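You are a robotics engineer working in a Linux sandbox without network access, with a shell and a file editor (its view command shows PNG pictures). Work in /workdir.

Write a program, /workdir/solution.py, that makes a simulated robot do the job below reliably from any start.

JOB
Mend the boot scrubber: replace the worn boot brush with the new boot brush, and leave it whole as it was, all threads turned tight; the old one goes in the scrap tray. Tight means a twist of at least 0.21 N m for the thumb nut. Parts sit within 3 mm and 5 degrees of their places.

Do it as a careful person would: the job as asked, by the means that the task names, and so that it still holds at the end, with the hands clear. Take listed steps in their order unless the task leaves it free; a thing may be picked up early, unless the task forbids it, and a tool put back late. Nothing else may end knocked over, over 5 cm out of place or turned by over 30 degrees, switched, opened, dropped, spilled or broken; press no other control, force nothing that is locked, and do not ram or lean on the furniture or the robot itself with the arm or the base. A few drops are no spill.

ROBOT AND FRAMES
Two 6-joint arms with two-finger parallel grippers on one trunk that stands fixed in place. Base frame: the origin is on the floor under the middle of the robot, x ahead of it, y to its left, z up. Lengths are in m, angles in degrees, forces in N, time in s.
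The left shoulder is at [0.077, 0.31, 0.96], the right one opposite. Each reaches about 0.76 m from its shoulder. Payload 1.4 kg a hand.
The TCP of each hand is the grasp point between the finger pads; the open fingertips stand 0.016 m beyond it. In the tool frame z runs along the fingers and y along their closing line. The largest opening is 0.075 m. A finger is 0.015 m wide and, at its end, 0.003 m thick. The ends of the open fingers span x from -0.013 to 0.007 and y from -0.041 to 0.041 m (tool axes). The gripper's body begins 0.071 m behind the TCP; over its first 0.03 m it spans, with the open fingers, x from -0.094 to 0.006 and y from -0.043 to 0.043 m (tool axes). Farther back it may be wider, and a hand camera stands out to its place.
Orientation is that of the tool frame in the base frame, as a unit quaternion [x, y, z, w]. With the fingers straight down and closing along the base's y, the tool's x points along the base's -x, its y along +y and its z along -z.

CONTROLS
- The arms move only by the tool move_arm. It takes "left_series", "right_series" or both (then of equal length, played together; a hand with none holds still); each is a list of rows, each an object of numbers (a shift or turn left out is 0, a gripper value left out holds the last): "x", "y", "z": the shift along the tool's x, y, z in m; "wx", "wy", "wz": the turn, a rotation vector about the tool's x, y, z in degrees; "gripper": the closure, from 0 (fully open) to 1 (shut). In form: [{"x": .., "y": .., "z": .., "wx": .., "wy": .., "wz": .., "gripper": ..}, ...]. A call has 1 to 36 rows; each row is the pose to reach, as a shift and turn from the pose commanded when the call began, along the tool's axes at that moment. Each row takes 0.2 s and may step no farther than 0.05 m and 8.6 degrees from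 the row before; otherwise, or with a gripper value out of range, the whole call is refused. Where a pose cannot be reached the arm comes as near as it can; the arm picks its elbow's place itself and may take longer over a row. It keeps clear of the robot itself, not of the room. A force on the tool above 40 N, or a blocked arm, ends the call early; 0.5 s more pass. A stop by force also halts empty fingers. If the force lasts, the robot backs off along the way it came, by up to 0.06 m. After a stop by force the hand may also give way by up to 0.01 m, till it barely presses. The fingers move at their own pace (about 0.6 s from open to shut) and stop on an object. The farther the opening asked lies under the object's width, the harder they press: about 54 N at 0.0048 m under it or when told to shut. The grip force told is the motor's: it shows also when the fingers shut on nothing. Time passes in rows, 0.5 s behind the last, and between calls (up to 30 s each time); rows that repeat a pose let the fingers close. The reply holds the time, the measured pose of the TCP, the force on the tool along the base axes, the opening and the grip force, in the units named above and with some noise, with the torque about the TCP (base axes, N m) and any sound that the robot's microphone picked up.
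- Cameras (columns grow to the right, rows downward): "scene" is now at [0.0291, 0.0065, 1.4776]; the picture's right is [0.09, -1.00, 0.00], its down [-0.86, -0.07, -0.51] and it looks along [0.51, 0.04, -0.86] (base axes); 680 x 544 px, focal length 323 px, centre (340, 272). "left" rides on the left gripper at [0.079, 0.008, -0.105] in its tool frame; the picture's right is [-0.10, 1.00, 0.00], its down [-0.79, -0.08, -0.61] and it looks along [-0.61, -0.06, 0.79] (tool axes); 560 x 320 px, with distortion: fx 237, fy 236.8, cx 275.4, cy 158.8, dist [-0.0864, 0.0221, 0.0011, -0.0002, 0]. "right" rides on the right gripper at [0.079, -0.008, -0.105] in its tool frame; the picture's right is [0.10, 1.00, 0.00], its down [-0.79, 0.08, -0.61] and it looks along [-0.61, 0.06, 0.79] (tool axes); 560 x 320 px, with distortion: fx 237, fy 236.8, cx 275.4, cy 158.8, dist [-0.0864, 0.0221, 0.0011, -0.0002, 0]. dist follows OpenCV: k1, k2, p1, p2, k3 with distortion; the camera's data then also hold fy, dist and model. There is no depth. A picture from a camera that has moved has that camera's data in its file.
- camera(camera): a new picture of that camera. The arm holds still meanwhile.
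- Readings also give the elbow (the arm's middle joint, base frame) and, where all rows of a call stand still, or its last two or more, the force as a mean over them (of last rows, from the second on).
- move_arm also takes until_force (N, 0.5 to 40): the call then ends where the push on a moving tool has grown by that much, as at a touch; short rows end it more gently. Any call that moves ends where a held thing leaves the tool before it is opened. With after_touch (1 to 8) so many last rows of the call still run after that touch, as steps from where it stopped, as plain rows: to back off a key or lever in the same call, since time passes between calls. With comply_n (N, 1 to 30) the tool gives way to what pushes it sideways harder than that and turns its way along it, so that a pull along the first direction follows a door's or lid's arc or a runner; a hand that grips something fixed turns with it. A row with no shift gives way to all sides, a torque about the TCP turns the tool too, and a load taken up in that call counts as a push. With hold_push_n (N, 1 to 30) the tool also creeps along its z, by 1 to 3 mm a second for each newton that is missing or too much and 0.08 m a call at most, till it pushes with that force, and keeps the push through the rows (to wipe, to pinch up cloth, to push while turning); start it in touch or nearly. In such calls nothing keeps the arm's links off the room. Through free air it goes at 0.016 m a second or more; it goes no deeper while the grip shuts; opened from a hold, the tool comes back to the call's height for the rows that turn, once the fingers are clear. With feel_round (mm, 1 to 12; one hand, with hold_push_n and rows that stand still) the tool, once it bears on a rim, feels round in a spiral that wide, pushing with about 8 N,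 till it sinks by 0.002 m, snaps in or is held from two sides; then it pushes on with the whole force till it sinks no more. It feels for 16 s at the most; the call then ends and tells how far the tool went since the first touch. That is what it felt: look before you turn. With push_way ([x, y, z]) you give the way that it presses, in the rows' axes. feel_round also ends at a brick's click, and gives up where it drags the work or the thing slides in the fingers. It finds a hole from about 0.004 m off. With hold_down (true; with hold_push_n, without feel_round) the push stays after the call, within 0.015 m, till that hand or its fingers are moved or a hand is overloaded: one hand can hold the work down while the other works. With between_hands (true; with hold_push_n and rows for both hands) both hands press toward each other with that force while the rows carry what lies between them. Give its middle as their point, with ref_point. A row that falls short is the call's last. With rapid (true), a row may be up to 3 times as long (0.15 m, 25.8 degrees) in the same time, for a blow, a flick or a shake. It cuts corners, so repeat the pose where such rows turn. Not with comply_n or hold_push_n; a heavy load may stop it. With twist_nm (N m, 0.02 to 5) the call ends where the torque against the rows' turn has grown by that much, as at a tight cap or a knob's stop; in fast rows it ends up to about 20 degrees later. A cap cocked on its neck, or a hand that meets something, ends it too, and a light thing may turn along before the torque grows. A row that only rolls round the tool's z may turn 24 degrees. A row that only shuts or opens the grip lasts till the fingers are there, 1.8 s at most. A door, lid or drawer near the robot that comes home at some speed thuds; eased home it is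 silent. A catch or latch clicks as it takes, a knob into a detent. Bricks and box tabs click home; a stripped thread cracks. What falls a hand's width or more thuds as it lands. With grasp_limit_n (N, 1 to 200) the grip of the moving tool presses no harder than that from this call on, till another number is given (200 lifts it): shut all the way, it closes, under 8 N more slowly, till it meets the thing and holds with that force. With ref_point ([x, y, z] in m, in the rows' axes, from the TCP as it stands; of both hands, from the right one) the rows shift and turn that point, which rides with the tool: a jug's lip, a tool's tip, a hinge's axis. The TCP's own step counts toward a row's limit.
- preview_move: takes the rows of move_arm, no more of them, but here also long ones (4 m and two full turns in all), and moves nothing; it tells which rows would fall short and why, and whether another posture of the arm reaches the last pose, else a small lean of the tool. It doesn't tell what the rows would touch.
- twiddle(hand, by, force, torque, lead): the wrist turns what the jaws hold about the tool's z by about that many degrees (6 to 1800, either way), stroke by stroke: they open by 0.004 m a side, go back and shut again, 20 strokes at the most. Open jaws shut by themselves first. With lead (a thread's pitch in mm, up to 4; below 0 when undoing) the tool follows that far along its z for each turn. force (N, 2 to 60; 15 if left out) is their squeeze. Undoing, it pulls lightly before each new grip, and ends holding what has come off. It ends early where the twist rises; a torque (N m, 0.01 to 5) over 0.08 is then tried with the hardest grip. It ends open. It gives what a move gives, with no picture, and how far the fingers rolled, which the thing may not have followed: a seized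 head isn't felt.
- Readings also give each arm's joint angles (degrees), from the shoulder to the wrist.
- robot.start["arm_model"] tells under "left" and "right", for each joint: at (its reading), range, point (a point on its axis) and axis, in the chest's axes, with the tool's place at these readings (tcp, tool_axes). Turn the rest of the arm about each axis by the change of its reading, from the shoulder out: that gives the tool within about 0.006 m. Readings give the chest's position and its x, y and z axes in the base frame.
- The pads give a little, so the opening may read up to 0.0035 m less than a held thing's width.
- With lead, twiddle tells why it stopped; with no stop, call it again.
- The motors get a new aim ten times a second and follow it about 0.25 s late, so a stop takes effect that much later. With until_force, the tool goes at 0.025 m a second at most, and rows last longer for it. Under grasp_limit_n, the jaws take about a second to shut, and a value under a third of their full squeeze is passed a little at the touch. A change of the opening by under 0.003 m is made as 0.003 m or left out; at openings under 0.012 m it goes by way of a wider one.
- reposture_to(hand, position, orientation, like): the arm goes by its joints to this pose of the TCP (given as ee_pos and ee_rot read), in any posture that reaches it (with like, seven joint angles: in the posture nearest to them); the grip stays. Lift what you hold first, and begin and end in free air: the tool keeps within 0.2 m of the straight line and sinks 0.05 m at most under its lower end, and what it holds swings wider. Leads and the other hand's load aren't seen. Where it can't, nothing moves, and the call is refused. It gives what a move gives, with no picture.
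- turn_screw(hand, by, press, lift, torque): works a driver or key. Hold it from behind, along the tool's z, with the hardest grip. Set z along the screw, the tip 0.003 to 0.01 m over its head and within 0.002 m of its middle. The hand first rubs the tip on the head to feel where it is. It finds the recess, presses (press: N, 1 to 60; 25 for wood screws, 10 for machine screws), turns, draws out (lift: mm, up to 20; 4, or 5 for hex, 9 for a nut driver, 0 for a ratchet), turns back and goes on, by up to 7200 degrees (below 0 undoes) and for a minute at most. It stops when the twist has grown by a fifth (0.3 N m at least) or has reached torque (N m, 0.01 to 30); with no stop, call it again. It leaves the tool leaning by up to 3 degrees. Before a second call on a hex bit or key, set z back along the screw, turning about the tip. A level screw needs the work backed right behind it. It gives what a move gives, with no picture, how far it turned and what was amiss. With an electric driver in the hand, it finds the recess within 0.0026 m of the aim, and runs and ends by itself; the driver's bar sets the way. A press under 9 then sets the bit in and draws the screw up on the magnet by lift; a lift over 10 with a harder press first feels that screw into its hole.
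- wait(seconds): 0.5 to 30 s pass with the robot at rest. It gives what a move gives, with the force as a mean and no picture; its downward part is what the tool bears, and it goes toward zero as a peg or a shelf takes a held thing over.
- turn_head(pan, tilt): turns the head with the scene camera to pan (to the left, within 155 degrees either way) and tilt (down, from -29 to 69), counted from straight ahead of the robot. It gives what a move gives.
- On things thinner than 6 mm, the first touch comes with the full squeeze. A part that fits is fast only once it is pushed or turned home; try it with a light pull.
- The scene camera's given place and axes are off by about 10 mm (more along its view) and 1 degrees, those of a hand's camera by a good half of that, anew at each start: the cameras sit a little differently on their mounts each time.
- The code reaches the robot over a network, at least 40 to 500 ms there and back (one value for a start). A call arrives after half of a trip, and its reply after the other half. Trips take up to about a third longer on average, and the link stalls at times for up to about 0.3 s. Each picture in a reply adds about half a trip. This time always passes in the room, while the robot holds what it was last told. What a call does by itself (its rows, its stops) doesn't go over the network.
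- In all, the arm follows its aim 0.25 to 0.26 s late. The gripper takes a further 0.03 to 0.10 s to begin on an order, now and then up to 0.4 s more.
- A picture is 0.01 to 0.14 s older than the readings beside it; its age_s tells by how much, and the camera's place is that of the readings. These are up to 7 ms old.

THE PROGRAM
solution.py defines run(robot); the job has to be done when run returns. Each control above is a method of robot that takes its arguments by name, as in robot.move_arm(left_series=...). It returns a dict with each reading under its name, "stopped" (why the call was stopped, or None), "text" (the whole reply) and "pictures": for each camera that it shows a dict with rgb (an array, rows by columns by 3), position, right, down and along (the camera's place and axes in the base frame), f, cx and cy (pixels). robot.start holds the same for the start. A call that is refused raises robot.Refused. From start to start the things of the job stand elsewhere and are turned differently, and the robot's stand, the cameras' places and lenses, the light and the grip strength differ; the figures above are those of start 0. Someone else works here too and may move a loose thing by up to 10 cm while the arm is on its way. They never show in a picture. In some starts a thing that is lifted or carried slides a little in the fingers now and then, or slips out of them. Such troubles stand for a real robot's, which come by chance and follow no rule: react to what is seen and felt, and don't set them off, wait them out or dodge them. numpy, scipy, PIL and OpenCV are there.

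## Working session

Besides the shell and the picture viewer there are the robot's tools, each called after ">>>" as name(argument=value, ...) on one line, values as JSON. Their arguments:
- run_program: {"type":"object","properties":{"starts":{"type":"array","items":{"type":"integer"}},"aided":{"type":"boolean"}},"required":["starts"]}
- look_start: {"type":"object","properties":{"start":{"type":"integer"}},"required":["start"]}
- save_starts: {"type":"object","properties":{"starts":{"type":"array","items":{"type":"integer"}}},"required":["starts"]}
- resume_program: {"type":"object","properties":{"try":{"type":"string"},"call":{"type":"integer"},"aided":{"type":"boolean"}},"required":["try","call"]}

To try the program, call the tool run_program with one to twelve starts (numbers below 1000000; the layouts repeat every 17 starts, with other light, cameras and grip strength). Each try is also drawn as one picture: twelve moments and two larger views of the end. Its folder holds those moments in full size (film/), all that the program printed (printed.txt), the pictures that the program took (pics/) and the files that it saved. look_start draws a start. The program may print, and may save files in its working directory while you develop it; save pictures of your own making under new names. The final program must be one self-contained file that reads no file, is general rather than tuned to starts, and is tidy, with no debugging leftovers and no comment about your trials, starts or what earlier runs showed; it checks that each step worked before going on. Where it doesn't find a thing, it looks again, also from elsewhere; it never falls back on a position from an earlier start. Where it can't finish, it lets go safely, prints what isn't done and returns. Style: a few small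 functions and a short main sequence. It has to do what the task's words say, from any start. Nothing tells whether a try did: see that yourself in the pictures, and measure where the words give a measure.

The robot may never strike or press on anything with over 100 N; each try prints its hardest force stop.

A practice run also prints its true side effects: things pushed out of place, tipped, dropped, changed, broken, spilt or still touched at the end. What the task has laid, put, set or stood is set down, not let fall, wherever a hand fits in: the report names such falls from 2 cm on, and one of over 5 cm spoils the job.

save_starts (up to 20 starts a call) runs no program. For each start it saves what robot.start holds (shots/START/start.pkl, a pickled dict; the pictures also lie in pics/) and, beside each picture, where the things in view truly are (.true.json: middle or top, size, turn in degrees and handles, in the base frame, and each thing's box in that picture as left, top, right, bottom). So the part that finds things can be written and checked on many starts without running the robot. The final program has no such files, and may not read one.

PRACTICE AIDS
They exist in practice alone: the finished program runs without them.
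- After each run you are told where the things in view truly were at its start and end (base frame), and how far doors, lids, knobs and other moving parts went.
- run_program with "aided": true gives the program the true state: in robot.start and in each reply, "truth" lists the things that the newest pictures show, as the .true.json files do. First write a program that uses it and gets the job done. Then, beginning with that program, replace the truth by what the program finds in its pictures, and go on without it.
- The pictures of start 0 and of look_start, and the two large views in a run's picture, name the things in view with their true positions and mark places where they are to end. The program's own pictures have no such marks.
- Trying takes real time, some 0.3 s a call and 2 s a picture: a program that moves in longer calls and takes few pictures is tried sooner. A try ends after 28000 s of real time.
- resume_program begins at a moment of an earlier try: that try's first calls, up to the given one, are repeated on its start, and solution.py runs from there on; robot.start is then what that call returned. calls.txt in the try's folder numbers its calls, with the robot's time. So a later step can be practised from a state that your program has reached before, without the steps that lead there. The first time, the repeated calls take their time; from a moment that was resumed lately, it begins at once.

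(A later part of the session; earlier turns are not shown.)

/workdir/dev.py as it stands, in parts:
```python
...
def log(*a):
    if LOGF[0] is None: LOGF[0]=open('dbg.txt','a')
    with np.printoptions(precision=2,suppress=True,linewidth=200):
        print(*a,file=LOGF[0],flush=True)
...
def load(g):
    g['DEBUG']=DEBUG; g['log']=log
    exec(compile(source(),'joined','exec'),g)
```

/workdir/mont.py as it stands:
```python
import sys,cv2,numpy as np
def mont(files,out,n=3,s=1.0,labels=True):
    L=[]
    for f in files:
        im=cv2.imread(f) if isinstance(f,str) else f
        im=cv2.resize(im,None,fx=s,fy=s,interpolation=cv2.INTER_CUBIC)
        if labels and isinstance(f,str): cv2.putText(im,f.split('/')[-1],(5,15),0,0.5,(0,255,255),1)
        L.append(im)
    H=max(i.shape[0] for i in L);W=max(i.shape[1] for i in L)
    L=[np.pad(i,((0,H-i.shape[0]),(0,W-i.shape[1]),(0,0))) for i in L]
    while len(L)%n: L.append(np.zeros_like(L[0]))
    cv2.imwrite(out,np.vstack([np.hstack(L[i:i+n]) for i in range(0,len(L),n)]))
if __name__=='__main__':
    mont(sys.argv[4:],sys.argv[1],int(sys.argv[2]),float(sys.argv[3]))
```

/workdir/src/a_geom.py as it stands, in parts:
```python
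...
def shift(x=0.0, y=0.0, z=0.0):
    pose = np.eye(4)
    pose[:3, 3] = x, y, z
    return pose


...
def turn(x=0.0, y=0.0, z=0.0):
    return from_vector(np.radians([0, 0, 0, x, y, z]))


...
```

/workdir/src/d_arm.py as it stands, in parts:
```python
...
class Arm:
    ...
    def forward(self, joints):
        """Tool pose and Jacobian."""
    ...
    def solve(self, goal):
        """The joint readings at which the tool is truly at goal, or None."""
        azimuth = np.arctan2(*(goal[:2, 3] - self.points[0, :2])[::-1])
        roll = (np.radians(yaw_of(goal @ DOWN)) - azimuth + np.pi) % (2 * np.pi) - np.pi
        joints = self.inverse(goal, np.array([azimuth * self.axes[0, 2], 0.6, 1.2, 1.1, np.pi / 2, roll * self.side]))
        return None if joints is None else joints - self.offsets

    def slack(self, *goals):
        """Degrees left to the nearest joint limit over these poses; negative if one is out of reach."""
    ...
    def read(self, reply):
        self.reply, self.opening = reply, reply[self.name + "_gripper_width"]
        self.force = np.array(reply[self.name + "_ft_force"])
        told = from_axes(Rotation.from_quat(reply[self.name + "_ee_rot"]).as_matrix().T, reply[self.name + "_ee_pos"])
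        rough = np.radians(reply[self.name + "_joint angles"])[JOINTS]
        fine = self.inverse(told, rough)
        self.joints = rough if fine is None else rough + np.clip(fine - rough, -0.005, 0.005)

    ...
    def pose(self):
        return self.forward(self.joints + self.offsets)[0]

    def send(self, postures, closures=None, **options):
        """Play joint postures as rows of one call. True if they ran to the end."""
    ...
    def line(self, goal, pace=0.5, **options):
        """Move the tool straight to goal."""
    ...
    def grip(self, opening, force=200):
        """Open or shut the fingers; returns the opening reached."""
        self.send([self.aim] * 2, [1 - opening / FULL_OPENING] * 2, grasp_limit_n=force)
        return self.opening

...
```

View /workdir/start0/pics/000_scene.png

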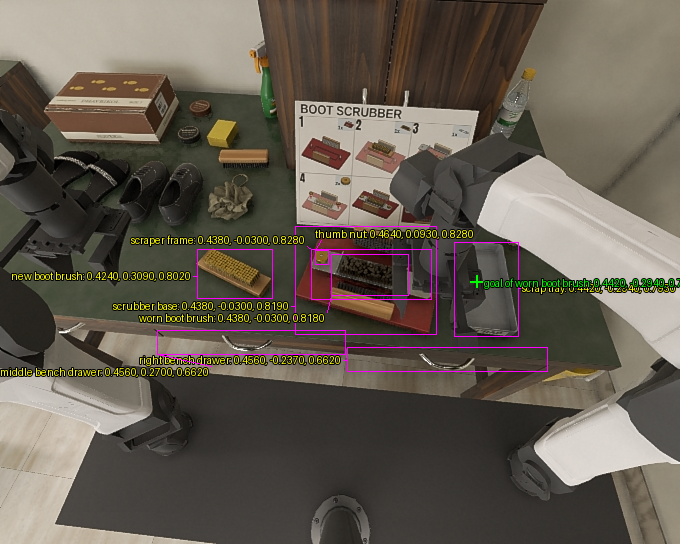

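```bash
cd /workdir; ls runs/005_start10 runs/005_start10/*/ | head -80; cat runs/005_start10/dbg.txt | cut -c1-260 | tail -50; cat runs/005_start10/calls.txt | cut -c1-100 | tail -30
```

```text
runs/005_start10:
calls.txt
dbg.txt
film
film.png
fits
pics
printed.txt
solution.py
state.pkl

runs/005_start10/film/:
00_0s.png
01_6s.png
02_16s.png
03_23s.png
04_30s.png
05_35s.png
06_46s.png
07_51s.png
08_93s.png
09_121s.png
10_159s.png
11_163s.png

runs/005_start10/fits/:
001.jpg
002.jpg
003.jpg
004.jpg
005.jpg
006.jpg
007.jpg
008.jpg
009.jpg
010.jpg
011.jpg
012.jpg
013.jpg

runs/005_start10/pics/:
000_left.json
000_left.png
000_right.json
000_right.png
000_scene.json
000_scene.png
003_left.json
003_left.png
006_left.json
006_left.png
008_left.json
008_left.png
013_right.json
013_right.png
015_right.json
015_right.png
017_right.json
017_right.png
021_left.json
021_left.png
023_left.json
023_left.png
026_left.json
026_left.png
028_left.json
028_left.png
039_left.json
039_left.png
043_left.json
043_left.png
055_left.json
055_left.png
057_left.json
057_left.png
060_left.json
060_left.png
063_left.json
063_left.png
066_left.json
  t23.4 r n 12 [ 269.  -300.5  999.7] F [-1.5  1.1 -2. ] Tz -0.07 w 74.9 g 0.2 
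  t25.0 l n 5 [310.6 173.9 941.5] F [-0.7  0.5  1.9] Tz -0.01 w 74.9 g 0.0 
   fit 7 0.8 301
cal 0.7973421926910299 [ 0.37  0.28  0.15  1.39  0.89 -0.71] [ 1.53 -3.85 -0.38  0.03 -0.04  9.16] 0.14529938166143527
  t26.9 l n 5 [352.61 253.66 917.25] F [-3.8 -0.5  0.4] Tz 0.01 w 74.9 g 0.1 
   fit 8 0.96 190
cal 0.9631578947368421 [ 0.55 -0.94  1.21  1.59  0.85 -0.25] [-0.27 -9.03 -0.34 -0.06 -0.01 13.28] 0.7945149091927312
  t29.8 l n 10 [331.41 195.93 919.1 ] F [3.1 0.  2.1] Tz -0.03 w 74.9 g 0.1 
   fit 9 0.71 179
cal 0.7094972067039106 [-0.3  -1.01  1.24  1.67  0.43 -1.99] [-2.93 -9.99 -0.08 -0.08 -0.06 -2.99] 1.82589877705025
  t32.3 l n 8 [364.81 222.23 890.79] F [-0.1  0.4 -0.4] Tz 0.04 w 74.9 g 0.1 
   fit 10 0.88 246
cal 0.8780487804878049 [-0.32 -0.84  1.05  1.65  0.41 -1.95] [-2.6  -9.26  0.2  -0.12 -0.13 -3.56] 1.9999191389366426
  t35.0 l n 9 [366.03 222.31 866.34] F [-3.5  0.  -0.5] Tz -0.03 w 74.9 g 0.1 
  t35.9 l n 1 [366.84 221.7  865.34] F [-1.8  1.  -0.1] Tz 0.0 w 74.9 g 0.0 
  t36.7 l n 1 [366.17 220.43 865.22] F [ 3.1 -1.5  1.2] Tz 0.03 w 74.9 g 0.1 
  t37.5 l n 1 [364.75 222.4  863.67] F [ 3.5 -1.   0.3] Tz 0.04 w 74.9 g 0.0 
  t38.3 l n 1 [365.83 221.81 866.05] F [ 1.3 -0.5 -1.2] Tz 0.0 w 74.9 g 0.0 
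  t39.1 l n 1 [366.53 221.81 865.64] F [-0.3 -0.4  0. ] Tz 0.0 w 74.9 g 0.0 
  t40.0 l n 1 [366.16 221.25 865.78] F [-2.5  0.8 -0.6] Tz 0.03 w 74.9 g 0.0 
  t40.8 l n 1 [365.84 221.71 865.7 ] F [-3.9  0.7  0.4] Tz 0.02 w 74.9 g 0.0 
   fit 11 0.88 224
B change [-0.61 -1.52  1.32 -6.93 -3.55 -0.39]
  t42.0 l n 2 [364.41 222.8  851.77] F [ 0.8 -1.1  1.3] Tz 0.0 w 74.9 g 0.0 
  t42.8 l n 1 [364.02 222.98 849.95] F [-3.3  0.6 -0.7] Tz -0.02 w 74.9 g 0.1 
  t43.7 l n 1 [365.03 222.51 850.53] F [-1.1  0.6 -0.1] Tz 0.0 w 74.9 g 0.1 
   fit 12 0.82 218
B change [-0.27  0.43  0.06  3.82  2.05 -0.64]
  t45.1 l n 2 [365.12 222.99 850.53] F [-1.1  0.1 -1.3] Tz 0.01 w 45.1 g 0.1 {'grasp_limit_n': 200}
  t45.9 l n 1 [364.81 222.31 843.18] F [ 1.1 -0.8  1.5] Tz 0.02 w 45.1 g 0.1 
  t46.7 l n 1 [362.84 222.8  839.  ] F [-3.6  1.   0.5] Tz -0.03 w 45.1 g 0.2 
  t47.6 l n 1 [365.33 222.4  840.02] F [ 2.9 -1.7 -1.2] Tz 0.03 w 45.1 g 0.0 
  t48.4 l n 1 [366.31 222.5  841.71] F [ 2.6 -0.6 -0.8] Tz 0.02 w 45.1 g 0.1 
  t49.2 l n 1 [365.1  222.6  842.52] F [ 5.6 -1.7 -0.3] Tz -0.03 w 45.1 g 0.1 
  t50.0 l n 1 [364.2  223.85 841.77] F [-4.4  0.6 -0.5] Tz -0.03 w 45.1 g 0.0 
  t50.9 l n 1 [364.63 221.91 840.78] F [ 0.2 -0.3  0.5] Tz -0.02 w 45.1 g 0.0 
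  t51.7 l n 1 [365.41 222.98 841.07] F [ 0.6 -0.1  0.3] Tz 0.0 w 45.1 g 0.0 
  t53.9 l n 2 [365.3  222.79 841.07] F [1.2 0.6 0.7] Tz 0.03 w 31.4 g 16.1 {'grasp_limit_n': 15}
   fit 13 0.73 169
B change [ 0.13 -0.86  1.05  0.67  3.89  2.14]
  t92.7 l n 0 [362.43 226.73 837.1 ] F [ 1.7 -0.8 -0.6] Tz -0.06 w 32.3 g 16.7  fingers rolled: -103.0 strokes: 5 stopped: the arm has no room for the strokes
[{'name': 'scrubber base', 'centre': [0.368, 0.094, 0.819], 'size': [0.32, 0.2, 0.078], 'yaw': -93.0, 'tilt': 0, 'foot_top_z': [0.78, 0.858]}, {'name': 'thumb nut', 'centre': [0.375, 0.218, 0.829], 'size': [0.03, 0.03, 0.017], 'yaw': -6.0, 'tilt': 0, 'foot_top
  t120.8 l n 0 [361.4  229.23 837.24] F [ 3.1 -0.6  1.2] Tz -0.06 w 31.4 g 13.3  fingers rolled: -3.0 strokes: 3 stopped: the arm has no room for the strokes
[{'name': 'scrubber base', 'centre': [0.368, 0.094, 0.819], 'size': [0.32, 0.2, 0.078], 'yaw': -93.0, 'tilt': 0, 'foot_top_z': [0.78, 0.858]}, {'name': 'thumb nut', 'centre': [0.375, 0.218, 0.829], 'size': [0.03, 0.03, 0.017], 'yaw': -3.0, 'tilt': 0, 'foot_top
  t159.1 l n 0 [341.71 248.16 828.98] F [0.2 0.9 0.7] Tz -0.02 w 0.0 g 0.1  fingers rolled: -1.0 strokes: 1 stopped: the grip shut on nothing
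[{'name': 'scrubber base', 'centre': [0.368, 0.094, 0.819], 'size': [0.32, 0.2, 0.078], 'yaw': -93.0, 'tilt': 0, 'foot_top_z': [0.78, 0.858]}, {'name': 'thumb nut', 'centre': [0.375, 0.218, 0.829], 'size': [0.03, 0.03, 0.017], 'yaw': -3.0, 'tilt': 0, 'foot_top
  t161.4 l n 0 [341.71 248.16 828.98] F [-0.7  0.   1.6] Tz 0.0 w 0.0 g 0.1  fingers rolled: 0.0 strokes: 0 stopped: the jaws are shut, and hold nothing
[{'name': 'scrubber base', 'centre': [0.368, 0.094, 0.819], 'size': [0.32, 0.2, 0.078], 'yaw': -93.0, 'tilt': 0, 'foot_top_z': [0.78, 0.858]}, {'name': 'thumb nut', 'centre': [0.375, 0.218, 0.829], 'size': [0.03, 0.03, 0.017], 'yaw': -3.0, 'tilt': 0, 'foot_top
  t163.0 l n 4 [342.78 248.63 867.79] F [-0.6  0.4 -2.4] Tz 0.02 w 0.0 g 0.0 
[{'name': 'scrubber base', 'centre': [0.368, 0.094, 0.819], 'size': [0.32, 0.2, 0.078], 'yaw': -93.0, 'tilt': 0, 'foot_top_z': [0.78, 0.858]}, {'name': 'thumb nut', 'centre': [0.375, 0.218, 0.829], 'size': [0.03, 0.03, 0.017], 'yaw': -3.0, 'tilt': 0, 'foot_top
30 39.1 s move_arm
31 40.0 s move_arm
32 40.8 s move_arm
33 40.9 s camera
34 42.0 s move_arm
35 42.8 s move_arm
36 43.7 s move_arm
37 43.8 s camera
38 45.1 s move_arm
39 45.9 s move_arm
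40 46.7 s move_arm
41 47.6 s move_arm
42 48.4 s move_arm
43 49.2 s move_arm
44 50.0 s move_arm
45 50.9 s move_arm
46 51.7 s move_arm
47 51.9 s camera
48 53.9 s move_arm
49 54.0 s camera
50 92.7 s twiddle
51 92.8 s camera
52 120.8 s twiddle
53 120.9 s camera
54 159.1 s twiddle
55 159.2 s camera
56 161.4 s twiddle
57 161.5 s camera
58 163.0 s move_arm
59 163.1 s camera
```

```bash
cd /workdir; cat solution.py; cat > /tmp/a.py <<'E'
import pickle,numpy as np
np.set_printoptions(precision=2,suppress=True,linewidth=200)
L=pickle.load(open('runs/006_start10/log.pkl','rb'))
for t,ab,jb,aa,ja,f in L[:60]:
    print(str(t)[:14].ljust(14),'daim',np.degrees(aa-ab),'dq',np.degrees(ja-jb),'lag',np.degrees(aa-ja))
E
python3 /tmp/a.py
```

```text
import sys; sys.path.insert(0,'/workdir')
import dev,pickle; dev.load(globals())
def away(arm):
    return shift(0.40,0.3*arm.side,1.15)@turn(y=-80)@DOWN
def home(arm): return shift(0.27,0.3*arm.side,1.0)@DOWN
def cal_fingers(arm):
    arm.travel([arm.solve(home(arm)),arm.solve(away(arm))])
    for opening in (0.075,0.02,0.075):
        arm.grip(opening); view=arm.snap()
        cam,q=fit_outline(view,[p for p in hand_parts(arm.opening,arm.side)],inv(arm.mount),(5,5,5,.5,.5,.5),reach=24 if opening==0.075 else 6,ground='wall')
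        log('mount',q,to_vector(inv(arm.mount)@inv(cam))*1000); arm.mount=inv(cam)
    arm.travel([arm.solve(home(arm))])
def assembly():
    out=[]
    for parts,M in ((base_parts(),np.eye(4)),(frame_parts(),shift(z=.037)),(nut_parts(),shift(.125,0,.04)),(nut_parts(),shift(-.125,0,.04)),(brush_parts(True)[1:],shift(z=.019))):
        for p in parts:
            n=Part(apply(M,p.corners)*1000,'red',p.sharp); n.colour=p.colour; out.append(n)
    return out
def see(arm,B,parts,reach=12,spread=(20,20,20,6,6,6)):
    view=arm.snap(); M,q=fit_outline(view,parts,inv(view.pose)@B,spread,arm.parts_in_view(),reach)
    return M,q,view
def calibrate(arm,B,parts):
    obs=[]; B0=B
    for u,v,z,lean,roll in ((.08,-.06,.16,15,0),(.16,-.02,.14,15,-50),(.10,-.03,.14,35,25),(.125,0,.11,10,-25)):
        p=apply(B,[-u*arm.side,v,z]); az=np.degrees(np.arctan2(*(p[:2]-arm.points[0,:2])[::-1]))
        while True:
            G=shift(*p)@turn(z=az)@turn(y=-lean)@turn(z=roll*arm.side)@DOWN
            if arm.slack(G)>3: break
            lean+=5
        arm.travel([arm.solve(G)])
        M,q,view=see(arm,B,parts,30 if not obs else 16)
        obs.append((arm.joints,arm.mount@M))
        def res(x):
            Bx=B0@from_vector(x[6:])
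            return np.r_[np.ravel([to_vector(inv(S)@inv(arm.forward(j+x[:6])[0])@Bx)/([.001]*3+[.004]*3) for j,S in obs]),x[:6]/.03,x[6:]/[.02,.02,.002,.001,.001,.03]]
        r=least_squares(res,np.zeros(12)); arm.offsets=r.x[:6]; B=B0@from_vector(r.x[6:])
        log('cal',q,np.degrees(arm.offsets),r.x[6:]*1000,np.abs(r.fun[:-12]).max())
    return B

def run(robot):
    arm=Arm(robot,'left'); rng=np.random.default_rng(0); L=[]
    G=shift(.42,.2,.92)@turn(z=-20)@turn(y=-10)@DOWN
    arm.travel([arm.solve(home(arm))]); arm.travel([arm.solve(G)]); q0=arm.solve(G)
    def go(tag,P):
        a,j=arm.aim,arm.joints; arm.send(P); L.append((tag,a,j,arm.aim,arm.joints,arm.force))
    for k in range(4): go('still',[arm.aim])
    d=np.zeros(6)
    for k in range(60):
        d=np.where(rng.random(6)<0.35,rng.choice([-1,1],6),np.sign(d))*rng.uniform(0.05,0.6,6)
        d=np.where(abs(arm.aim-q0)>0.04,-np.sign(arm.aim-q0)*abs(d),d)
        go('step',[arm.aim+np.radians(d)])
    for k in range(16):
        q=q0+np.radians(rng.normal(0,1,6)); w=np.radians([.6,1.2,-1.2,1,.6,1])
        go('dither',[q+w*a for a in ([1.5,-1.2,1,-.8,.6,-.4,.2,0] if k%2 else [1.2,1.2,-.9,-.9,.6,.6,-.3,-.3,0])])
    pickle.dump(L,open('log.pkl','wb'))
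still          daim [0. 0. 0. 0. 0. 0.] dq [ 0.03  0.03 -0.   -0.39 -0.09 -0.09] lag [ 0.39  0.88 -1.2   0.37 -0.1  -0.13]
still          daim [0. 0. 0. 0. 0. 0.] dq [0. 0. 0. 0. 0. 0.] lag [ 0.39  0.88 -1.2   0.37 -0.1  -0.13]
still          daim [0. 0. 0. 0. 0. 0.] dq [ 0.01  0.01 -0.01  0.    0.    0.01] lag [ 0.38  0.87 -1.19  0.37 -0.1  -0.14]
still          daim [0. 0. 0. 0. 0. 0.] dq [-0.    0.    0.02 -0.02 -0.   -0.  ] lag [ 0.38  0.87 -1.21  0.39 -0.1  -0.14]
step           daim [0.   0.5  0.05 0.52 0.   0.  ] dq [ 0.01  0.45 -0.17  0.31 -0.05  0.03] lag [ 0.37  0.92 -0.99  0.61 -0.05 -0.17]
step           daim [-0.39  0.26  0.6   0.59  0.    0.41] dq [-0.16  0.29 -0.01  0.42  0.04  0.08] lag [ 0.15  0.89 -0.38  0.77 -0.09  0.16]
step           daim [-0.25  0.36  0.23  0.38  0.    0.27] dq [-0.07  0.49  0.01  0.42  0.02  0.03] lag [-0.03  0.76 -0.15  0.73 -0.11  0.4 ]
step           daim [-0.23 -0.13  0.3   0.49  0.    0.08] dq [-0.13  0.04  0.15  0.38 -0.05  0.12] lag [-0.13  0.59 -0.01  0.84 -0.06  0.36]
step           daim [-0.11 -0.4   0.56  0.29 -0.58  0.32] dq [-0.    0.07 -0.01  0.61 -0.26  0.48] lag [-0.24  0.13  0.57  0.52 -0.37  0.21]
step           daim [-0.28 -0.45  0.44  0.56 -0.11  0.45] dq [-0.32 -0.11  0.46  0.66 -0.34  0.16] lag [-0.19 -0.22  0.55  0.42 -0.14  0.5 ]
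step           daim [-0.5  -0.31  0.18 -0.49 -0.56  0.2 ] dq [-0.38  0.01  0.21 -0.01 -0.26  0.21] lag [-0.31 -0.54  0.52 -0.05 -0.44  0.49]
step           daim [-0.47 -0.33  0.56  0.09 -0.51  0.09] dq [-0.49  0.04  0.56  0.06 -0.42  0.21] lag [-0.29 -0.91  0.52 -0.03 -0.53  0.36]
step           daim [-0.21 -0.37  0.35  0.5  -0.36 -0.21] dq [-0.32 -0.19  0.24  0.24 -0.73 -0.05] lag [-0.17 -1.1   0.64  0.23 -0.16  0.2 ]
step           daim [-0.27 -0.55 -0.07 -0.5   0.28 -0.51] dq [-0.25 -0.85  0.53 -0.12  0.14 -0.13] lag [-0.2  -0.8   0.03 -0.15 -0.02 -0.18]
step           daim [ 0.08 -0.26 -0.29 -0.32 -0.59 -0.48] dq [ 0.04 -0.46 -0.13 -0.34 -0.15 -0.06] lag [-0.15 -0.6  -0.12 -0.13 -0.45 -0.59]
step           daim [ 0.53  0.5  -0.42 -0.58  0.56 -0.46] dq [ 0.26  0.05  0.06 -0.43  0.24 -0.56] lag [ 0.12 -0.15 -0.6  -0.28 -0.13 -0.49]
step           daim [ 0.37 -0.16  0.34 -0.34  0.1   0.59] dq [ 0.39  0.09 -0.13 -0.09  0.04  0.15] lag [ 0.1  -0.39 -0.13 -0.53 -0.07 -0.05]
step           daim [ 0.37 -0.38  0.58 -0.09  0.32 -0.46] dq [ 0.18 -0.12  0.07 -0.17 -0.1  -0.38] lag [ 0.29 -0.65  0.37 -0.45  0.35 -0.14]
step           daim [ 0.47 -0.55 -0.12 -0.09  0.09 -0.53] dq [ 0.62 -0.35  0.13 -0.12  0.16 -0.32] lag [ 0.13 -0.85  0.12 -0.42  0.28 -0.34]
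step           daim [ 0.1  -0.37 -0.16 -0.49  0.32 -0.59] dq [ 0.11 -0.42 -0.15 -0.41  0.51 -0.62] lag [ 0.13 -0.79  0.12 -0.5   0.09 -0.31]
step           daim [ 0.51 -0.26 -0.23 -0.6   0.48 -0.32] dq [ 0.46 -0.16  0.02 -0.32  0.19 -0.02] lag [ 0.18 -0.9  -0.13 -0.78  0.38 -0.61]
step           daim [ 0.25 -0.28  0.35 -0.11  0.27 -0.05] dq [ 0.07 -0.29 -0.17 -0.45  0.06 -0.39] lag [ 0.36 -0.89  0.39 -0.44  0.6  -0.26]
step           daim [ 0.59  0.33 -0.46 -0.55  0.31 -0.53] dq [ 1.02 -0.02  0.04 -0.53  0.92 -0.23] lag [-0.08 -0.55 -0.12 -0.46 -0.01 -0.56]
step           daim [ 0.28 -0.37 -0.12 -0.56 -0.43 -0.5 ] dq [ 0.1  -0.1  -0.03 -0.58 -0.22 -0.71] lag [ 0.11 -0.82 -0.21 -0.45 -0.21 -0.36]
step           daim [ 0.24  0.14 -0.27 -0.46 -0.29  0.37] dq [ 0.33 -0.05  0.1  -0.18 -0.06  0.09] lag [ 0.01 -0.63 -0.57 -0.73 -0.44 -0.08]
step           daim [-0.43  0.23  0.15  0.42 -0.25  0.23] dq [-0.2   0.08 -0.13  0.05 -0.13  0.07] lag [-0.22 -0.47 -0.3  -0.36 -0.56  0.09]
step           daim [-0.36  0.06  0.44  0.44  0.41  0.39] dq [-0.33 -0.06  0.08  0.1  -0.03  0.14] lag [-0.25 -0.36  0.06 -0.01 -0.13  0.33]
step           daim [-0.13 -0.22 -0.44  0.55  0.24  0.18] dq [ 0.05  0.03 -0.07  0.17  0.27  0.5 ] lag [-0.42 -0.61 -0.32  0.37 -0.16  0.01]
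step           daim [-0.11  0.3  -0.27 -0.18  0.46  0.4 ] dq [-0.13  0.09 -0.26  0.28  0.01  0.32] lag [-0.4  -0.4  -0.32 -0.09  0.29  0.1 ]
step           daim [-0.52 -0.5  -0.27 -0.31  0.5  -0.42] dq [-0.62 -0.13  0.07 -0.23  0.4  -0.3 ] lag [-0.3  -0.77 -0.66 -0.17  0.39 -0.03]
step           daim [-0.27  0.16 -0.57 -0.1   0.05 -0.23] dq [-0.3   0.01 -0.66 -0.03  0.02 -0.07] lag [-0.26 -0.62 -0.56 -0.24  0.42 -0.18]
step           daim [-0.59  0.51 -0.48  0.54  0.4  -0.25] dq [-0.43 -0.05 -0.12 -0.01  0.54 -0.03] lag [-0.42 -0.05 -0.91  0.31  0.28 -0.39]
step           daim [-0.39  0.28 -0.39  0.43  0.37 -0.45] dq [-0.53 -0.02 -0.29  0.33  0.11 -0.65] lag [-0.29  0.25 -1.01  0.41  0.54 -0.19]
step           daim [-0.34  0.51 -0.32  0.31  0.19  0.14] dq [-0.26  0.1  -0.41  0.34  0.32  0.07] lag [-0.37  0.65 -0.92  0.38  0.41 -0.12]
step           daim [-0.53  0.54 -0.08  0.16  0.4   0.48] dq [-0.29  0.45 -0.35  0.28  0.68  0.45] lag [-0.61  0.75 -0.64  0.26  0.12 -0.09]
step           daim [-0.09 -0.48  0.5   0.27  0.21 -0.2 ] dq [-0.33 -0.05  0.01  0.26 -0.04  0.04] lag [-0.37  0.32 -0.16  0.26  0.38 -0.34]
step           daim [ 0.38 -0.24  0.22  0.35  0.39 -0.39] dq [ 0.1   0.05 -0.08  0.52  0.41 -0.28] lag [-0.09  0.03  0.14  0.09  0.36 -0.44]
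step           daim [ 0.06 -0.32  0.15  0.58 -0.54  0.58] dq [ 0.12 -0.05  0.04  0.34 -0.24  0.04] lag [-0.16 -0.24  0.25  0.33  0.05  0.1 ]
step           daim [ 0.15 -0.21  0.37  0.13  0.06  0.29] dq [ 0.01 -0.04  0.19  0.08  0.12  0.23] lag [-0.02 -0.41  0.43  0.38 -0.01  0.16]
step           daim [ 0.13 -0.16 -0.29  0.33  0.16  0.48] dq [ 0.11  0.   -0.03  0.15  0.02  0.25] lag [ 0.   -0.58  0.17  0.57  0.12  0.39]
step           daim [ 0.54 -0.3  -0.27  0.22  0.18  0.41] dq [ 0.27  0.01 -0.06  0.62  0.02  0.5 ] lag [ 0.28 -0.88 -0.05  0.16  0.28  0.3 ]
step           daim [ 0.12 -0.09  0.34  0.14  0.49  0.06] dq [ 0.14 -0.1   0.06  0.06  0.23 -0.11] lag [ 0.26 -0.87  0.24  0.24  0.54  0.47]
step           daim [ 0.39  0.42  0.41  0.1  -0.37 -0.45] dq [ 0.58  0.08 -0.02  0.3   0.15  0.23] lag [ 0.07 -0.54  0.67  0.04  0.02 -0.21]
step           daim [ 0.47  0.32  0.44  0.22 -0.54 -0.2 ] dq [ 0.33 -0.    0.32  0.1  -0.49 -0.22] lag [ 0.21 -0.22  0.78  0.17 -0.03 -0.19]
step           daim [-0.15  0.28  0.26 -0.12 -0.28 -0.39] dq [-0.04  0.02  0.63 -0.09 -0.19 -0.36] lag [ 0.1   0.04  0.41  0.14 -0.12 -0.22]
step           daim [-0.46  0.14 -0.43 -0.25 -0.55 -0.46] dq [-0.21 -0.01 -0.02  0.11 -0.4  -0.52] lag [-0.15  0.19  0.   -0.21 -0.27 -0.17]
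step           daim [-0.47  0.11  0.19 -0.49 -0.3  -0.53] dq [-0.4   0.06  0.04 -0.45 -0.14 -0.28] lag [-0.22  0.24  0.14 -0.25 -0.43 -0.42]
step           daim [-0.52  0.54  0.09  0.06 -0.21  0.27] dq [-0.64 -0.04  0.21 -0.2  -0.52 -0.15] lag [-0.1   0.82  0.03  0.01 -0.13 -0.  ]
step           daim [-0.28 -0.58  0.3   0.57  0.07  0.09] dq [-0.31  0.07  0.1   0.18  0.07  0.04] lag [-0.07  0.18  0.23  0.39 -0.13  0.04]
step           daim [ 0.13 -0.1  -0.46  0.52  0.54 -0.33] dq [ 0.19 -0.07  0.07  0.25  0.22 -0.16] lag [-0.13  0.15 -0.3   0.67  0.19 -0.13]
step           daim [-0.29  0.51 -0.06 -0.45  0.27  0.32] dq [-0.27  0.15 -0.08  0.27 -0.03  0.07] lag [-0.14  0.51 -0.28 -0.04  0.49  0.13]
step           daim [-0.58  0.44  0.55 -0.57  0.49  0.12] dq [-0.51  0.41  0.07 -0.11  0.4  -0.06] lag [-0.21  0.55  0.2  -0.5   0.58  0.3 ]
step           daim [ 0.27  0.48  0.31 -0.45  0.36  0.59] dq [ 0.18  0.53  0.14 -0.39  0.73  0.72] lag [-0.13  0.5   0.37 -0.56  0.21  0.17]
step           daim [ 0.07  0.59  0.5   0.12  0.52 -0.19] dq [ 0.02  0.43  0.52 -0.13  0.29 -0.09] lag [-0.08  0.67  0.35 -0.31  0.44  0.07]
step           daim [ 0.51  0.23 -0.14  0.6  -0.56 -0.21] dq [ 0.18  0.38  0.13  0.17 -0.15 -0.03] lag [ 0.25  0.51  0.08  0.11  0.04 -0.11]
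step           daim [ 0.38  0.16 -0.39  0.06  0.11  0.14] dq [ 0.4   0.08 -0.06 -0.    0.13  0.05] lag [ 0.23  0.6  -0.24  0.17  0.02 -0.02]
step           daim [ 0.21  0.59 -0.25 -0.1   0.41  0.44] dq [-0.11  0.48  0.08 -0.12 -0.15 -0.1 ] lag [ 0.56  0.7  -0.57  0.19  0.58  0.52]
step           daim [ 0.47  0.09 -0.26 -0.23 -0.36  0.41] dq [ 0.48  0.53 -0.53  0.12  0.03  0.37] lag [ 0.54  0.26 -0.31 -0.16  0.19  0.56]
step           daim [ 0.54  0.37 -0.28  0.19 -0.5  -0.4 ] dq [ 0.82  0.36 -0.32 -0.03  0.04  0.12] lag [ 0.26  0.26 -0.27  0.06 -0.35  0.04]
step           daim [-0.15  0.48 -0.06  0.36 -0.16 -0.47] dq [-0.08  0.42 -0.27  0.4  -0.17 -0.18] lag [ 0.19  0.31 -0.06  0.02 -0.33 -0.26]
```

```bash
cd /workdir; cat > /tmp/a.py <<'E'
import sys; sys.path.insert(0,'/workdir')
import pickle,numpy as np,dev
dev.load(globals())
np.set_printoptions(precision=2,suppress=True,linewidth=200)
for s in (10,3,7):
    class R: start=pickle.load(open(f'shots/{s}/start.pkl','rb'))
    arm=Arm(R,'left')
    L=pickle.load(open(f'runs/006_start{s}/log.pkl','rb'))
    A=[];b=[]
    for t,ab,jb,aa,ja,f in L:
        J=arm.forward(ja)[1]; W=np.linalg.inv(J.T)[:3]
        A.append(np.c_[W*(aa-ja),np.eye(3),W*(ja-jb)]); b.append(f)
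    A=np.vstack(A);b=np.concatenate(b)
    for n in (9,15):
        x=np.linalg.lstsq(A[:,:n],b,rcond=None)[0]; print(x,(A[:,:n]@x-b).reshape(-1,3).std(0),b.reshape(-1,3).std(0))
print(R.start['text'][:1500]); print(R.start['arm_model']['left'])
E
python3 /tmp/a.py
```

```text
[-32.17 -26.87 -18.88  13.39 -18.     7.35   0.27   0.03  -0.08] [2.09 0.76 0.87] [2.56 0.89 1.01]
[-30.67 -27.18 -17.77  13.98 -12.04   4.49   0.26   0.04  -0.08  -3.57  -0.55  -4.86  -3.7  -16.78   0.78] [2.08 0.75 0.86] [2.56 0.89 1.01]
[-32.86 -32.06 -27.26  15.84  72.01   1.76   0.66  -0.18   0.03] [2.07 0.66 0.79] [2.59 0.89 1.03]
[-31.9  -32.36 -25.06  13.56  77.39  -0.31   0.62  -0.17   0.01  -1.87  -2.79  -7.02   0.82 -12.82   1.93] [2.03 0.65 0.78] [2.59 0.89 1.03]
[-27.3  -33.08 -33.04  17.09 -17.49   0.11   0.85  -0.31   0.23] [1.96 0.71 0.78] [2.59 0.86 1.01]
[-24.77 -32.26 -32.57  18.09 -25.27   0.58   0.83  -0.31   0.21  -2.74  -3.94  -4.85  -8.09   9.72   0.14] [1.93 0.67 0.76] [2.59 0.86 1.01]
time_s: 0.0
left_ee_pos: [0.3216, 0.2314, 1.0137]
left_ee_rot: [0.001, 1.0, 0.004, 0.003]
left_ft_force: [-0.6, 0.3, -0.4]
left_ft_torque: [0.0, 0.0, 0.02]
left_gripper_width: 0.075
left_grip_force: 0.0
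left_joint angles: [12.9, 9.1, 0.0, 87.0, 83.6, 90.5, 12.8]
left_elbow: [0.1199, 0.2859, 1.221]
right_ee_pos: [0.2639, -0.067, 1.0139]
right_ee_rot: [-0.003, 1.0, -0.007, -0.002]
right_ft_force: [0.8, 0.0, 0.2]
right_ft_torque: [0.02, -0.05, -0.01]
right_gripper_width: 0.075
right_grip_force: 0.0
right_joint angles: [43.5, 16.4, 0.0, 78.0, 86.2, 90.5, 43.1]
right_elbow: [0.129, -0.235, 1.213]
chest position: [0.0, 0.0, 0.9599]
chest axes: [[1.0, -0.0002, 0.0], [0.0002, 1.0, 0.0], [0.0, 0.0, 1.0]]
head pan, tilt: [4.1, 58.5]
{'at': [12.88, 9.11, 0.0, 87.01, 83.61, 90.49, 12.78], 'range': [[-148.0, 173.0], [-88.0, 118.0], [0.0, 0.0], [2.0, 175.0], [-88.0, 88.0], [2.0, 178.0], [-118.0, 118.0]], 'point': [[0.06, 0.3, -0.0409], [0.0795, 0.2955, 0.0], [0.0795, 0.2955, 0.0], [0.1202, 0.2862, 0.2607], [0.3639, 0.2305, 0.2942], [0.4028, 0.2216, 0.2204], [0.3645, 0.2307, 0.1849]], 'axis': [[0.0, 0.0, -1.0], [0.223, 0.9748, 0.0], [0.0, 0.0, 0.0], [0.223, 0.9748, 0.0], [0.223, 0.9748, 0.0], [0.9748, -0.223, 0.0048], [-0.0066, -0.0072, 1.0]], 'slides': [False, False, False, False, False, False, False], 'tcp': [0.3214, 0.2317, 0.0536], 'tool_axes': [[-1.0, 0.0018, -0.0066], [0.0018, 1.0, 0.0072], [0.0066, 0.0072, -1.0]]}
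```

```bash
cd /workdir; cat >> dev.py <<'E'
class Proxy:
    """counts calls; keeps the newest truth"""
    def __init__(s,robot,n=0):
        s.r=robot; s.n=n; s.start=robot.start; s.Refused=robot.Refused; s.truth={}; s.note(robot.start)
    def note(s,rep):
        for t in rep.get('truth') or []:
            k=t['name']
            if k=='thumb nut':
                old=[kk for kk in s.truth if kk.startswith('nut')]
                near=[kk for kk in old if np.linalg.norm(np.array(s.truth[kk]['centre'])-t['centre'])<0.02]
                k=near[0] if near else 'nut%d'%len(old)
            s.truth[k]=t
        s.last=rep
    def __getattr__(s,k):
        f=getattr(s.r,k)
        def g(**a):
            rep=f(**a); s.n+=1; s.note(rep); return rep
        return g
def short(rep,*keys):
    return [(t['name'][:9],*[round(c*1000) for c in t['centre']],t.get('yaw'),t.get('tilt')) for t in rep.get('truth') or [] if 'centre' in t and any(k in t['name'] for k in keys)]
E
cat > solution.py <<'E'
import sys; sys.path.insert(0,'/workdir')
import dev,pickle; dev.load(globals())
def follow(arm,poses,closures=None,**opt):
    path=[arm.solve(p) for p in poses]
    steps=np.diff([arm.joints]+path,axis=0)
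    return arm.send([q+STICKING*np.clip(s/0.004,-1,1) for q,s in zip(path,steps)],closures,**opt)
def run(robot):
    class R: start=pickle.load(open('/workdir/shots/10/start.pkl','rb'))
    robot=dev.Proxy(robot,48)
    arm=Arm(R,'left'); arm.robot=robot
    arm.mount,arm.offsets,B=pickle.load(open('/workdir/runs/005_start10/state.pkl','rb'))['left']
    log(robot.start.keys()); arm.read(robot.start); arm.aim=arm.joints
    P=arm.pose[:3,3].copy(); az=np.degrees(np.arctan2(*(P[:2]-arm.points[0,:2])[::-1]))
    G=lambda a,dz=0: shift(*P)@shift(z=dz)@turn(z=az+a)@DOWN
    log([(a,round(arm.slack(G(a)))) for a in range(-120,121,20)])
    a=0
    for k in range(14):
        arm.grip(.047)
        follow(arm,[G(x) for x in np.linspace(a,-80,int(abs(a+80)/16)+1)[1:]]+[G(-80)],rapid=True)
        arm.grip(0,20); p0=arm.pose
        follow(arm,[G(x,(x+80)/160*.0006) for x in np.linspace(-80,80,15)[1:]],rapid=True); a=80
        p1=arm.pose
        arm.line(shift(z=.008)@G(80)); p2=arm.pose
        r=robot.camera(camera='left'); log('stroke',k,robot.n,(p0[:3,3]-P)*1000,(p1[:3,3]-P)*1000,(p2[:3,3]-P)*1000,dev.short(r,'nut','base','frame'))
        if p2[2,3]-p1[2,3]>.005: break
        arm.line(G(80)); P[2]+=.0005
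    arm.line(shift(z=.04)@arm.pose); r=robot.camera(camera='left'); log(dev.short(r,'nut','base','frame'))
E
```

```text
(no output)
```

>>> resume_program(try="005_start10", call=48, aided=true)

```text
start 10: the program ran to its end; ended at 216 s after 99 calls; force stops 0; side effects: none; picture: runs/007_start10/film.png
truly, at the start (base frame, m): scrubber base middle [0.368, 0.094, 0.819], turned -93.0 degrees; new boot brush middle [0.36, 0.354, 0.802], turned 12.0 degrees; scraper frame middle [0.368, 0.094, 0.828], turned -93.0 degrees; thumb nut middle [0.375, 0.218, 0.828], turned -93.0 degrees; thumb nut middle [0.361, -0.031, 0.828], turned -93.0 degrees; worn boot brush middle [0.368, 0.094, 0.818], turned -93.0 degrees; scrap top [0.365, -0.188, 0.784], turned -93.0 degrees; scrap tray middle [0.365, -0.188, 0.795], turned -93.0 degrees; middle bench drawer middle [0.406, 0.32, 0.662], slid to 0.0 (shut 0.0, open 0.33); scrubber leaflet middle [0.634, 0.021, 0.913], turned -92.0 degrees; right bench drawer middle [0.406, -0.187, 0.662], slid to 0.0 (shut 0.0, open 0.33); olive duster middle [0.606, 0.434, 0.793], its own corners [[0.668, 0.496, 0.781], [0.55, 0.475, 0.782], [0.549, 0.404, 0.782], [0.67, 0.398, 0.782]], 36% lying open
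truly, at the end (base frame, m): scrubber base middle [0.368, 0.094, 0.819], turned -93.0 degrees; new boot brush middle [0.36, 0.354, 0.802], turned 12.0 degrees; scraper frame middle [0.368, 0.094, 0.828], turned -93.0 degrees; thumb nut middle [0.375, 0.218, 0.836], turned -45.0 degrees; thumb nut middle [0.361, -0.031, 0.828], turned -93.0 degrees; worn boot brush middle [0.368, 0.094, 0.818], turned -93.0 degrees; scrap top [0.365, -0.188, 0.784], turned -93.0 degrees; middle bench drawer middle [0.406, 0.32, 0.662], slid to 0.0 (shut 0.0, open 0.33); scrap tray middle [0.365, -0.188, 0.795], turned -93.0 degrees; scrubber leaflet middle [0.634, 0.021, 0.913], turned -92.0 degrees; olive duster middle [0.606, 0.434, 0.793], its own corners [[0.668, 0.496, 0.781], [0.55, 0.475, 0.782], [0.549, 0.404, 0.782], [0.67, 0.398, 0.782]], 36% lying open; sole brush middle [0.55, -0.38, 0.797], turned -70.0 degrees; right bench drawer middle [0.406, -0.187, 0.662], slid to 0.0 (shut 0.0, open 0.33); tie of the olive duster middle [0.705, 0.43, 0.782]; left small cupboard door middle [0.774, 0.159, 1.002], turned to 0.0 degrees (shut 0.0, open 112.0); school shoe middle [0.621, 0.575, 0.815], turned 4.0 degrees
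truly, parts that move: middle bench drawer slides from 0 (shut) to 330 (open) mm: 0 at the start, 0 to 0 on the way, 0 at the end; right bench drawer slides from 0 (shut) to 330 (open) mm: 0 at the start, 0 to 0 on the way, 0 at the end; left small cupboard door turns from 0 (shut) to 112 (open) degrees: 0 at the start, 0 to 0 on the way, 0 at the end
```

```bash
cd /workdir; cut -c1-250 runs/007_start10/dbg.txt | head -24;  grep stroke runs/007_start10/dbg.txt | cut -c1-250; tail -3 runs/007_start10/dbg.txt | cut -c1-250; ls runs/007_start10/pics | tail -4
```

```text
dict_keys(['stopped', 'text', 'time_s', 'left_ee_pos', 'left_ee_rot', 'left_ft_force', 'left_mean force', 'left_ft_torque', 'left_gripper_width', 'left_grip_force', 'left_joint angles', 'left_elbow', 'right_ee_pos', 'right_ee_rot', 'right_ft_force', 
[(-120, 7), (-100, 28), (-80, 44), (-60, 43), (-40, 42), (-20, 41), (0, 41), (20, 41), (40, 42), (60, 43), (80, 44), (100, 24), (120, 3)]
  t55.2 l n 2 [365.6  222.59 841.15] F [ 0.6 -0.1 -0.5] Tz -0.03 w 47.4 g 0.1 {'grasp_limit_n': 200}
  t57.0 l n 6 [368.09 223.63 841.54] F [ 2.7 -0.4 -0.8] Tz 0.04 w 47.4 g 0.0 {'rapid': True}
  t59.4 l n 2 [365.39 224.22 841.79] F [-0.4  1.   0.7] Tz 0.03 w 30.1 g 16.4 {'grasp_limit_n': 20}
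  t62.8 l n 14 [363.88 221.28 842.17] F [ 4.7 -1.3 -0.1] Tz -0.04 w 30.1 g 17.1 {'rapid': True}
  t63.8 l n 1 [362.78 221.17 842.71] F [-5.2  0.7 -9.6] Tz -0.07 w 30.1 g 16.7 
stroke 0 54 [0.19 1.43 0.62] [-1.32 -1.51  1.  ] [-2.42 -1.61  1.54] [('scrubber ', 368, 94, 819, -93.0, 0), ('scraper f', 368, 94, 828, -93.0, 0), ('thumb nut', 375, 218, 829, 66.0, 0), ('thumb nut', 361, -31, 828, -93.0, 0)]
  t65.0 l n 2 [363.48 221.45 841.48] F [-0.2 -2.2  2.1] Tz 0.01 w 30.1 g 16.6 
  t66.2 l n 2 [363.75 223.11 840.72] F [-2.3 -1.1  0.7] Tz 0.02 w 47.0 g 0.1 {'grasp_limit_n': 200}
  t69.1 l n 11 [368.58 224.13 842.33] F [0.9 0.6 0.4] Tz 0.06 w 47.0 g 0.2 {'rapid': True}
  t71.1 l n 2 [365.69 224.81 842.3 ] F [1.7 0.3 0.2] Tz 0.02 w 32.3 g 16.9 {'grasp_limit_n': 20}
  t74.5 l n 14 [363.8  220.88 842.53] F [ 1.4 -2.1  0.4] Tz -0.02 w 32.3 g 16.6 {'rapid': True}
  t75.4 l n 1 [363.19 221.06 843.35] F [ 0.9 -1.3 -6.1] Tz -0.07 w 32.3 g 16.9 
stroke 1 61 [0.49 2.03 0.64] [-1.4  -1.91  0.86] [-2.01 -1.72  1.68] [('scrubber ', 368, 94, 819, -93.0, 0), ('scraper f', 368, 94, 828, -93.0, 0), ('thumb nut', 375, 218, 829, -135.0, 0), ('thumb nut', 361, -31, 828, -93.0, 0)]
  t76.3 l n 1 [363.89 220.96 842.42] F [ 1.8 -1.6  0.5] Tz -0.06 w 32.3 g 17.0 
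  t77.5 l n 2 [367.45 222.93 843.84] F [ 3.5 -0.6  0.2] Tz -0.04 w 47.4 g 0.1 {'grasp_limit_n': 200}
  t80.4 l n 11 [367.59 223.64 843.6 ] F [ 2.   0.2 -0.5] Tz 0.02 w 47.4 g 0.1 {'rapid': True}
  t82.6 l n 2 [365.6  223.94 843.56] F [ 0.2  0.8 -0.6] Tz 0.02 w 30.4 g 16.2 {'grasp_limit_n': 20}
  t86.0 l n 14 [363.79 220.87 843.55] F [ 3.4 -2.  -1.3] Tz -0.05 w 30.1 g 15.9 {'rapid': True}
  t86.9 l n 1 [362.98 221.35 844.31] F [-0.2 -1.8 -8.6] Tz -0.1 w 30.1 g 16.2 
stroke 2 68 [0.4  1.16 1.39] [-1.42 -1.91  1.39] [-2.22 -1.43  2.14] [('scrubber ', 368, 94, 819, -93.0, 0), ('scraper f', 368, 94, 828, -93.0, 0), ('thumb nut', 375, 218, 830, 21.0, 0), ('thumb nut', 361, -31, 828, -93.0, 0)]
  t88.0 l n 2 [363.89 221.06 843.19] F [-0.6 -1.3  1.9] Tz -0.01 w 30.1 g 16.3 
  t89.3 l n 2 [366.25 222.58 842.09] F [ 0.4 -1.5  0.9] Tz 0.01 w 47.0 g 0.0 {'grasp_limit_n': 200}
stroke 0 54 [0.19 1.43 0.62] [-1.32 -1.51  1.  ] [-2.42 -1.61  1.54] [('scrubber ', 368, 94, 819, -93.0, 0), ('scraper f', 368, 94, 828, -93.0, 0), ('thumb nut', 375, 218, 829, 66.0, 0), ('thumb nut', 361, -31, 828, -93.0, 0)]
stroke 1 61 [0.49 2.03 0.64] [-1.4  -1.91  0.86] [-2.01 -1.72  1.68] [('scrubber ', 368, 94, 819, -93.0, 0), ('scraper f', 368, 94, 828, -93.0, 0), ('thumb nut', 375, 218, 829, -135.0, 0), ('thumb nut', 361, -31, 828, -93.0, 0)]
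stroke 2 68 [0.4  1.16 1.39] [-1.42 -1.91  1.39] [-2.22 -1.43  2.14] [('scrubber ', 368, 94, 819, -93.0, 0), ('scraper f', 368, 94, 828, -93.0, 0), ('thumb nut', 375, 218, 830, 21.0, 0), ('thumb nut', 361, -31, 828, -93.0, 0)]
stroke 3 75 [0.61 0.87 1.61] [-1.02 -1.4   1.8 ] [-2.22 -0.94  2.55] [('scrubber ', 368, 94, 819, -93.0, 0), ('scraper f', 368, 94, 828, -93.0, 0), ('thumb nut', 375, 218, 831, 179.0, 0), ('thumb nut', 361, -31, 828, -93.0, 0)]
stroke 4 82 [0.61 1.05 0.14] [-1.23 -1.72  0.6 ] [-2.63 -1.32  1.07] [('scrubber ', 368, 94, 819, -93.0, 0), ('scraper f', 368, 94, 828, -93.0, 0), ('thumb nut', 375, 218, 831, -24.0, 0), ('thumb nut', 361, -31, 828, -93.0, 0)]
stroke 5 89 [ 0.49  1.24 -0.1 ] [-1.01 -1.59  0.37] [-2.02 -1.43  1.34] [('scrubber ', 368, 94, 819, -93.0, 0), ('scraper f', 368, 94, 828, -93.0, 0), ('thumb nut', 375, 218, 832, 134.0, 0), ('thumb nut', 361, -31, 828, -93.0, 0)]
stroke 6 96 [0.51 0.57 0.86] [-0.83 -1.13  1.24] [-2.24 -0.93  2.08] [('scrubber ', 368, 94, 819, -93.0, 0), ('scraper f', 368, 94, 828, -93.0, 0), ('thumb nut', 375, 218, 832, -69.0, 0), ('thumb nut', 361, -31, 828, -93.0, 0)]
stroke 7 103 [0.59 2.02 0.8 ] [-1.13 -1.81  1.29] [-2.53 -1.62  1.94] [('scrubber ', 368, 94, 819, -93.0, 0), ('scraper f', 368, 94, 828, -93.0, 0), ('thumb nut', 375, 218, 833, 91.0, 0), ('thumb nut', 361, -31, 828, -93.0, 0)]
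stroke 8 110 [0.49 1.84 0.68] [-0.93 -1.3   1.  ] [-2.04 -0.83  1.7 ] [('scrubber ', 368, 94, 819, -93.0, 0), ('scraper f', 368, 94, 828, -93.0, 0), ('thumb nut', 375, 218, 833, -114.0, 0), ('thumb nut', 361, -31, 828, -93.0, 0)]
stroke 9 117 [ 0.6   1.05 -0.01] [-0.93 -1.11  0.47] [-1.94 -0.84  1.09] [('scrubber ', 368, 94, 819, -93.0, 0), ('scraper f', 368, 94, 828, -93.0, 0), ('thumb nut', 375, 218, 834, 45.0, 0), ('thumb nut', 361, -31, 828, -93.0, 0)]
stroke 10 124 [0.63 0.18 0.71] [-0.53 -0.34  1.  ] [-1.53 -0.33  1.72] [('scrubber ', 368, 94, 819, -93.0, 0), ('scraper f', 368, 94, 828, -93.0, 0), ('thumb nut', 375, 218, 834, -160.0, 0), ('thumb nut', 361, -31, 828, -93.0, 0)]
stroke 11 131 [0.82 0.46 0.98] [-0.73 -0.75  1.66] [-2.02 -1.22  2.18] [('scrubber ', 368, 94, 819, -93.0, 0), ('scraper f', 368, 94, 828, -93.0, 0), ('thumb nut', 375, 218, 835, -1.0, 0), ('thumb nut', 361, -31, 828, -93.0, 0)]
stroke 12 138 [ 0.79  2.12 -0.2 ] [-1.21 -1.8   0.25] [-2.71 -1.71  1.25] [('scrubber ', 368, 94, 819, -93.0, 0), ('scraper f', 368, 94, 828, -93.0, 0), ('thumb nut', 375, 218, 835, 156.0, 0), ('thumb nut', 361, -31, 828, -93.0, 0)]
stroke 13 145 [0.72 0.57 0.56] [-0.24 -0.36  0.92] [-1.42 -1.61  8.16] [('scrubber ', 368, 94, 819, -93.0, 0), ('scraper f', 368, 94, 828, -93.0, 0), ('thumb nut', 376, 219, 843, -45.0, 0), ('thumb nut', 361, -31, 828, -93.0, 0)]
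stroke 13 145 [0.72 0.57 0.56] [-0.24 -0.36  0.92] [-1.42 -1.61  8.16] [('scrubber ', 368, 94, 819, -93.0, 0), ('scraper f', 368, 94, 828, -93.0, 0), ('thumb nut', 376, 219, 843, -45.0, 0), ('thumb nut', 361, -31, 828, -93.0, 0)]
  t215.8 l n 4 [367.45 221.63 898.08] F [ 3.1 -0.4  0.6] Tz 0.0 w 17.6 g 0.0  stopped in row 4 (left hand): the held thing left the tool; the commanded pose is now the measured one
[('scrubber ', 368, 94, 819, -93.0, 0), ('scraper f', 368, 94, 828, -93.0, 0), ('thumb nut', 375, 218, 836, -45.0, 0), ('thumb nut', 361, -31, 828, -93.0, 0)]
175_left.json
175_left.png
177_left.json
177_left.png
```

```bash
cd /workdir; tail -9 runs/007_start10/dbg.txt | cut -c1-250; cd runs/007_start10/pics; ls | head -8; python3 /workdir/mont.py /workdir/tmp/m.png 2 1.5 $(ls *_left.png | tail -4)
```

```text
  t203.2 l n 1 [364.29 220.97 847.74] F [ 4.4 -2.   0.8] Tz -0.07 w 30.1 g 16.2 
  t204.7 l n 2 [363.87 221.97 847.33] F [ 2.1 -1.1 -1.9] Tz -0.06 w 47.0 g 0.0 {'grasp_limit_n': 200}
  t207.5 l n 11 [367.82 222.97 848.27] F [0.1 0.2 1. ] Tz 0.03 w 47.0 g 0.0 {'rapid': True}
  t209.5 l n 2 [365.92 223.36 848.22] F [-0.1 -0.5  0. ] Tz 0.03 w 32.0 g 15.6 {'grasp_limit_n': 20}
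  t212.9 l n 14 [364.97 222.43 848.59] F [ 0.6  0.1 -0.9] Tz -0.06 w 32.0 g 16.3 {'rapid': True}
  t213.8 l n 1 [363.78 221.18 855.83] F [ 1.4 -0.2 -3.9] Tz -0.07 w 32.0 g 16.3 
stroke 13 145 [0.72 0.57 0.56] [-0.24 -0.36  0.92] [-1.42 -1.61  8.16] [('scrubber ', 368, 94, 819, -93.0, 0), ('scraper f', 368, 94, 828, -93.0, 0), ('thumb nut', 376, 219, 843, -45.0, 0), ('thumb nut', 361, -31, 828, -93.0, 0)]
  t215.8 l n 4 [367.45 221.63 898.08] F [ 3.1 -0.4  0.6] Tz 0.0 w 17.6 g 0.0  stopped in row 4 (left hand): the held thing left the tool; the commanded pose is now the measured one
[('scrubber ', 368, 94, 819, -93.0, 0), ('scraper f', 368, 94, 828, -93.0, 0), ('thumb nut', 375, 218, 836, -45.0, 0), ('thumb nut', 361, -31, 828, -93.0, 0)]
065_left.json
065_left.png
074_left.json
074_left.png
083_left.json
083_left.png
092_left.json
092_left.png
```

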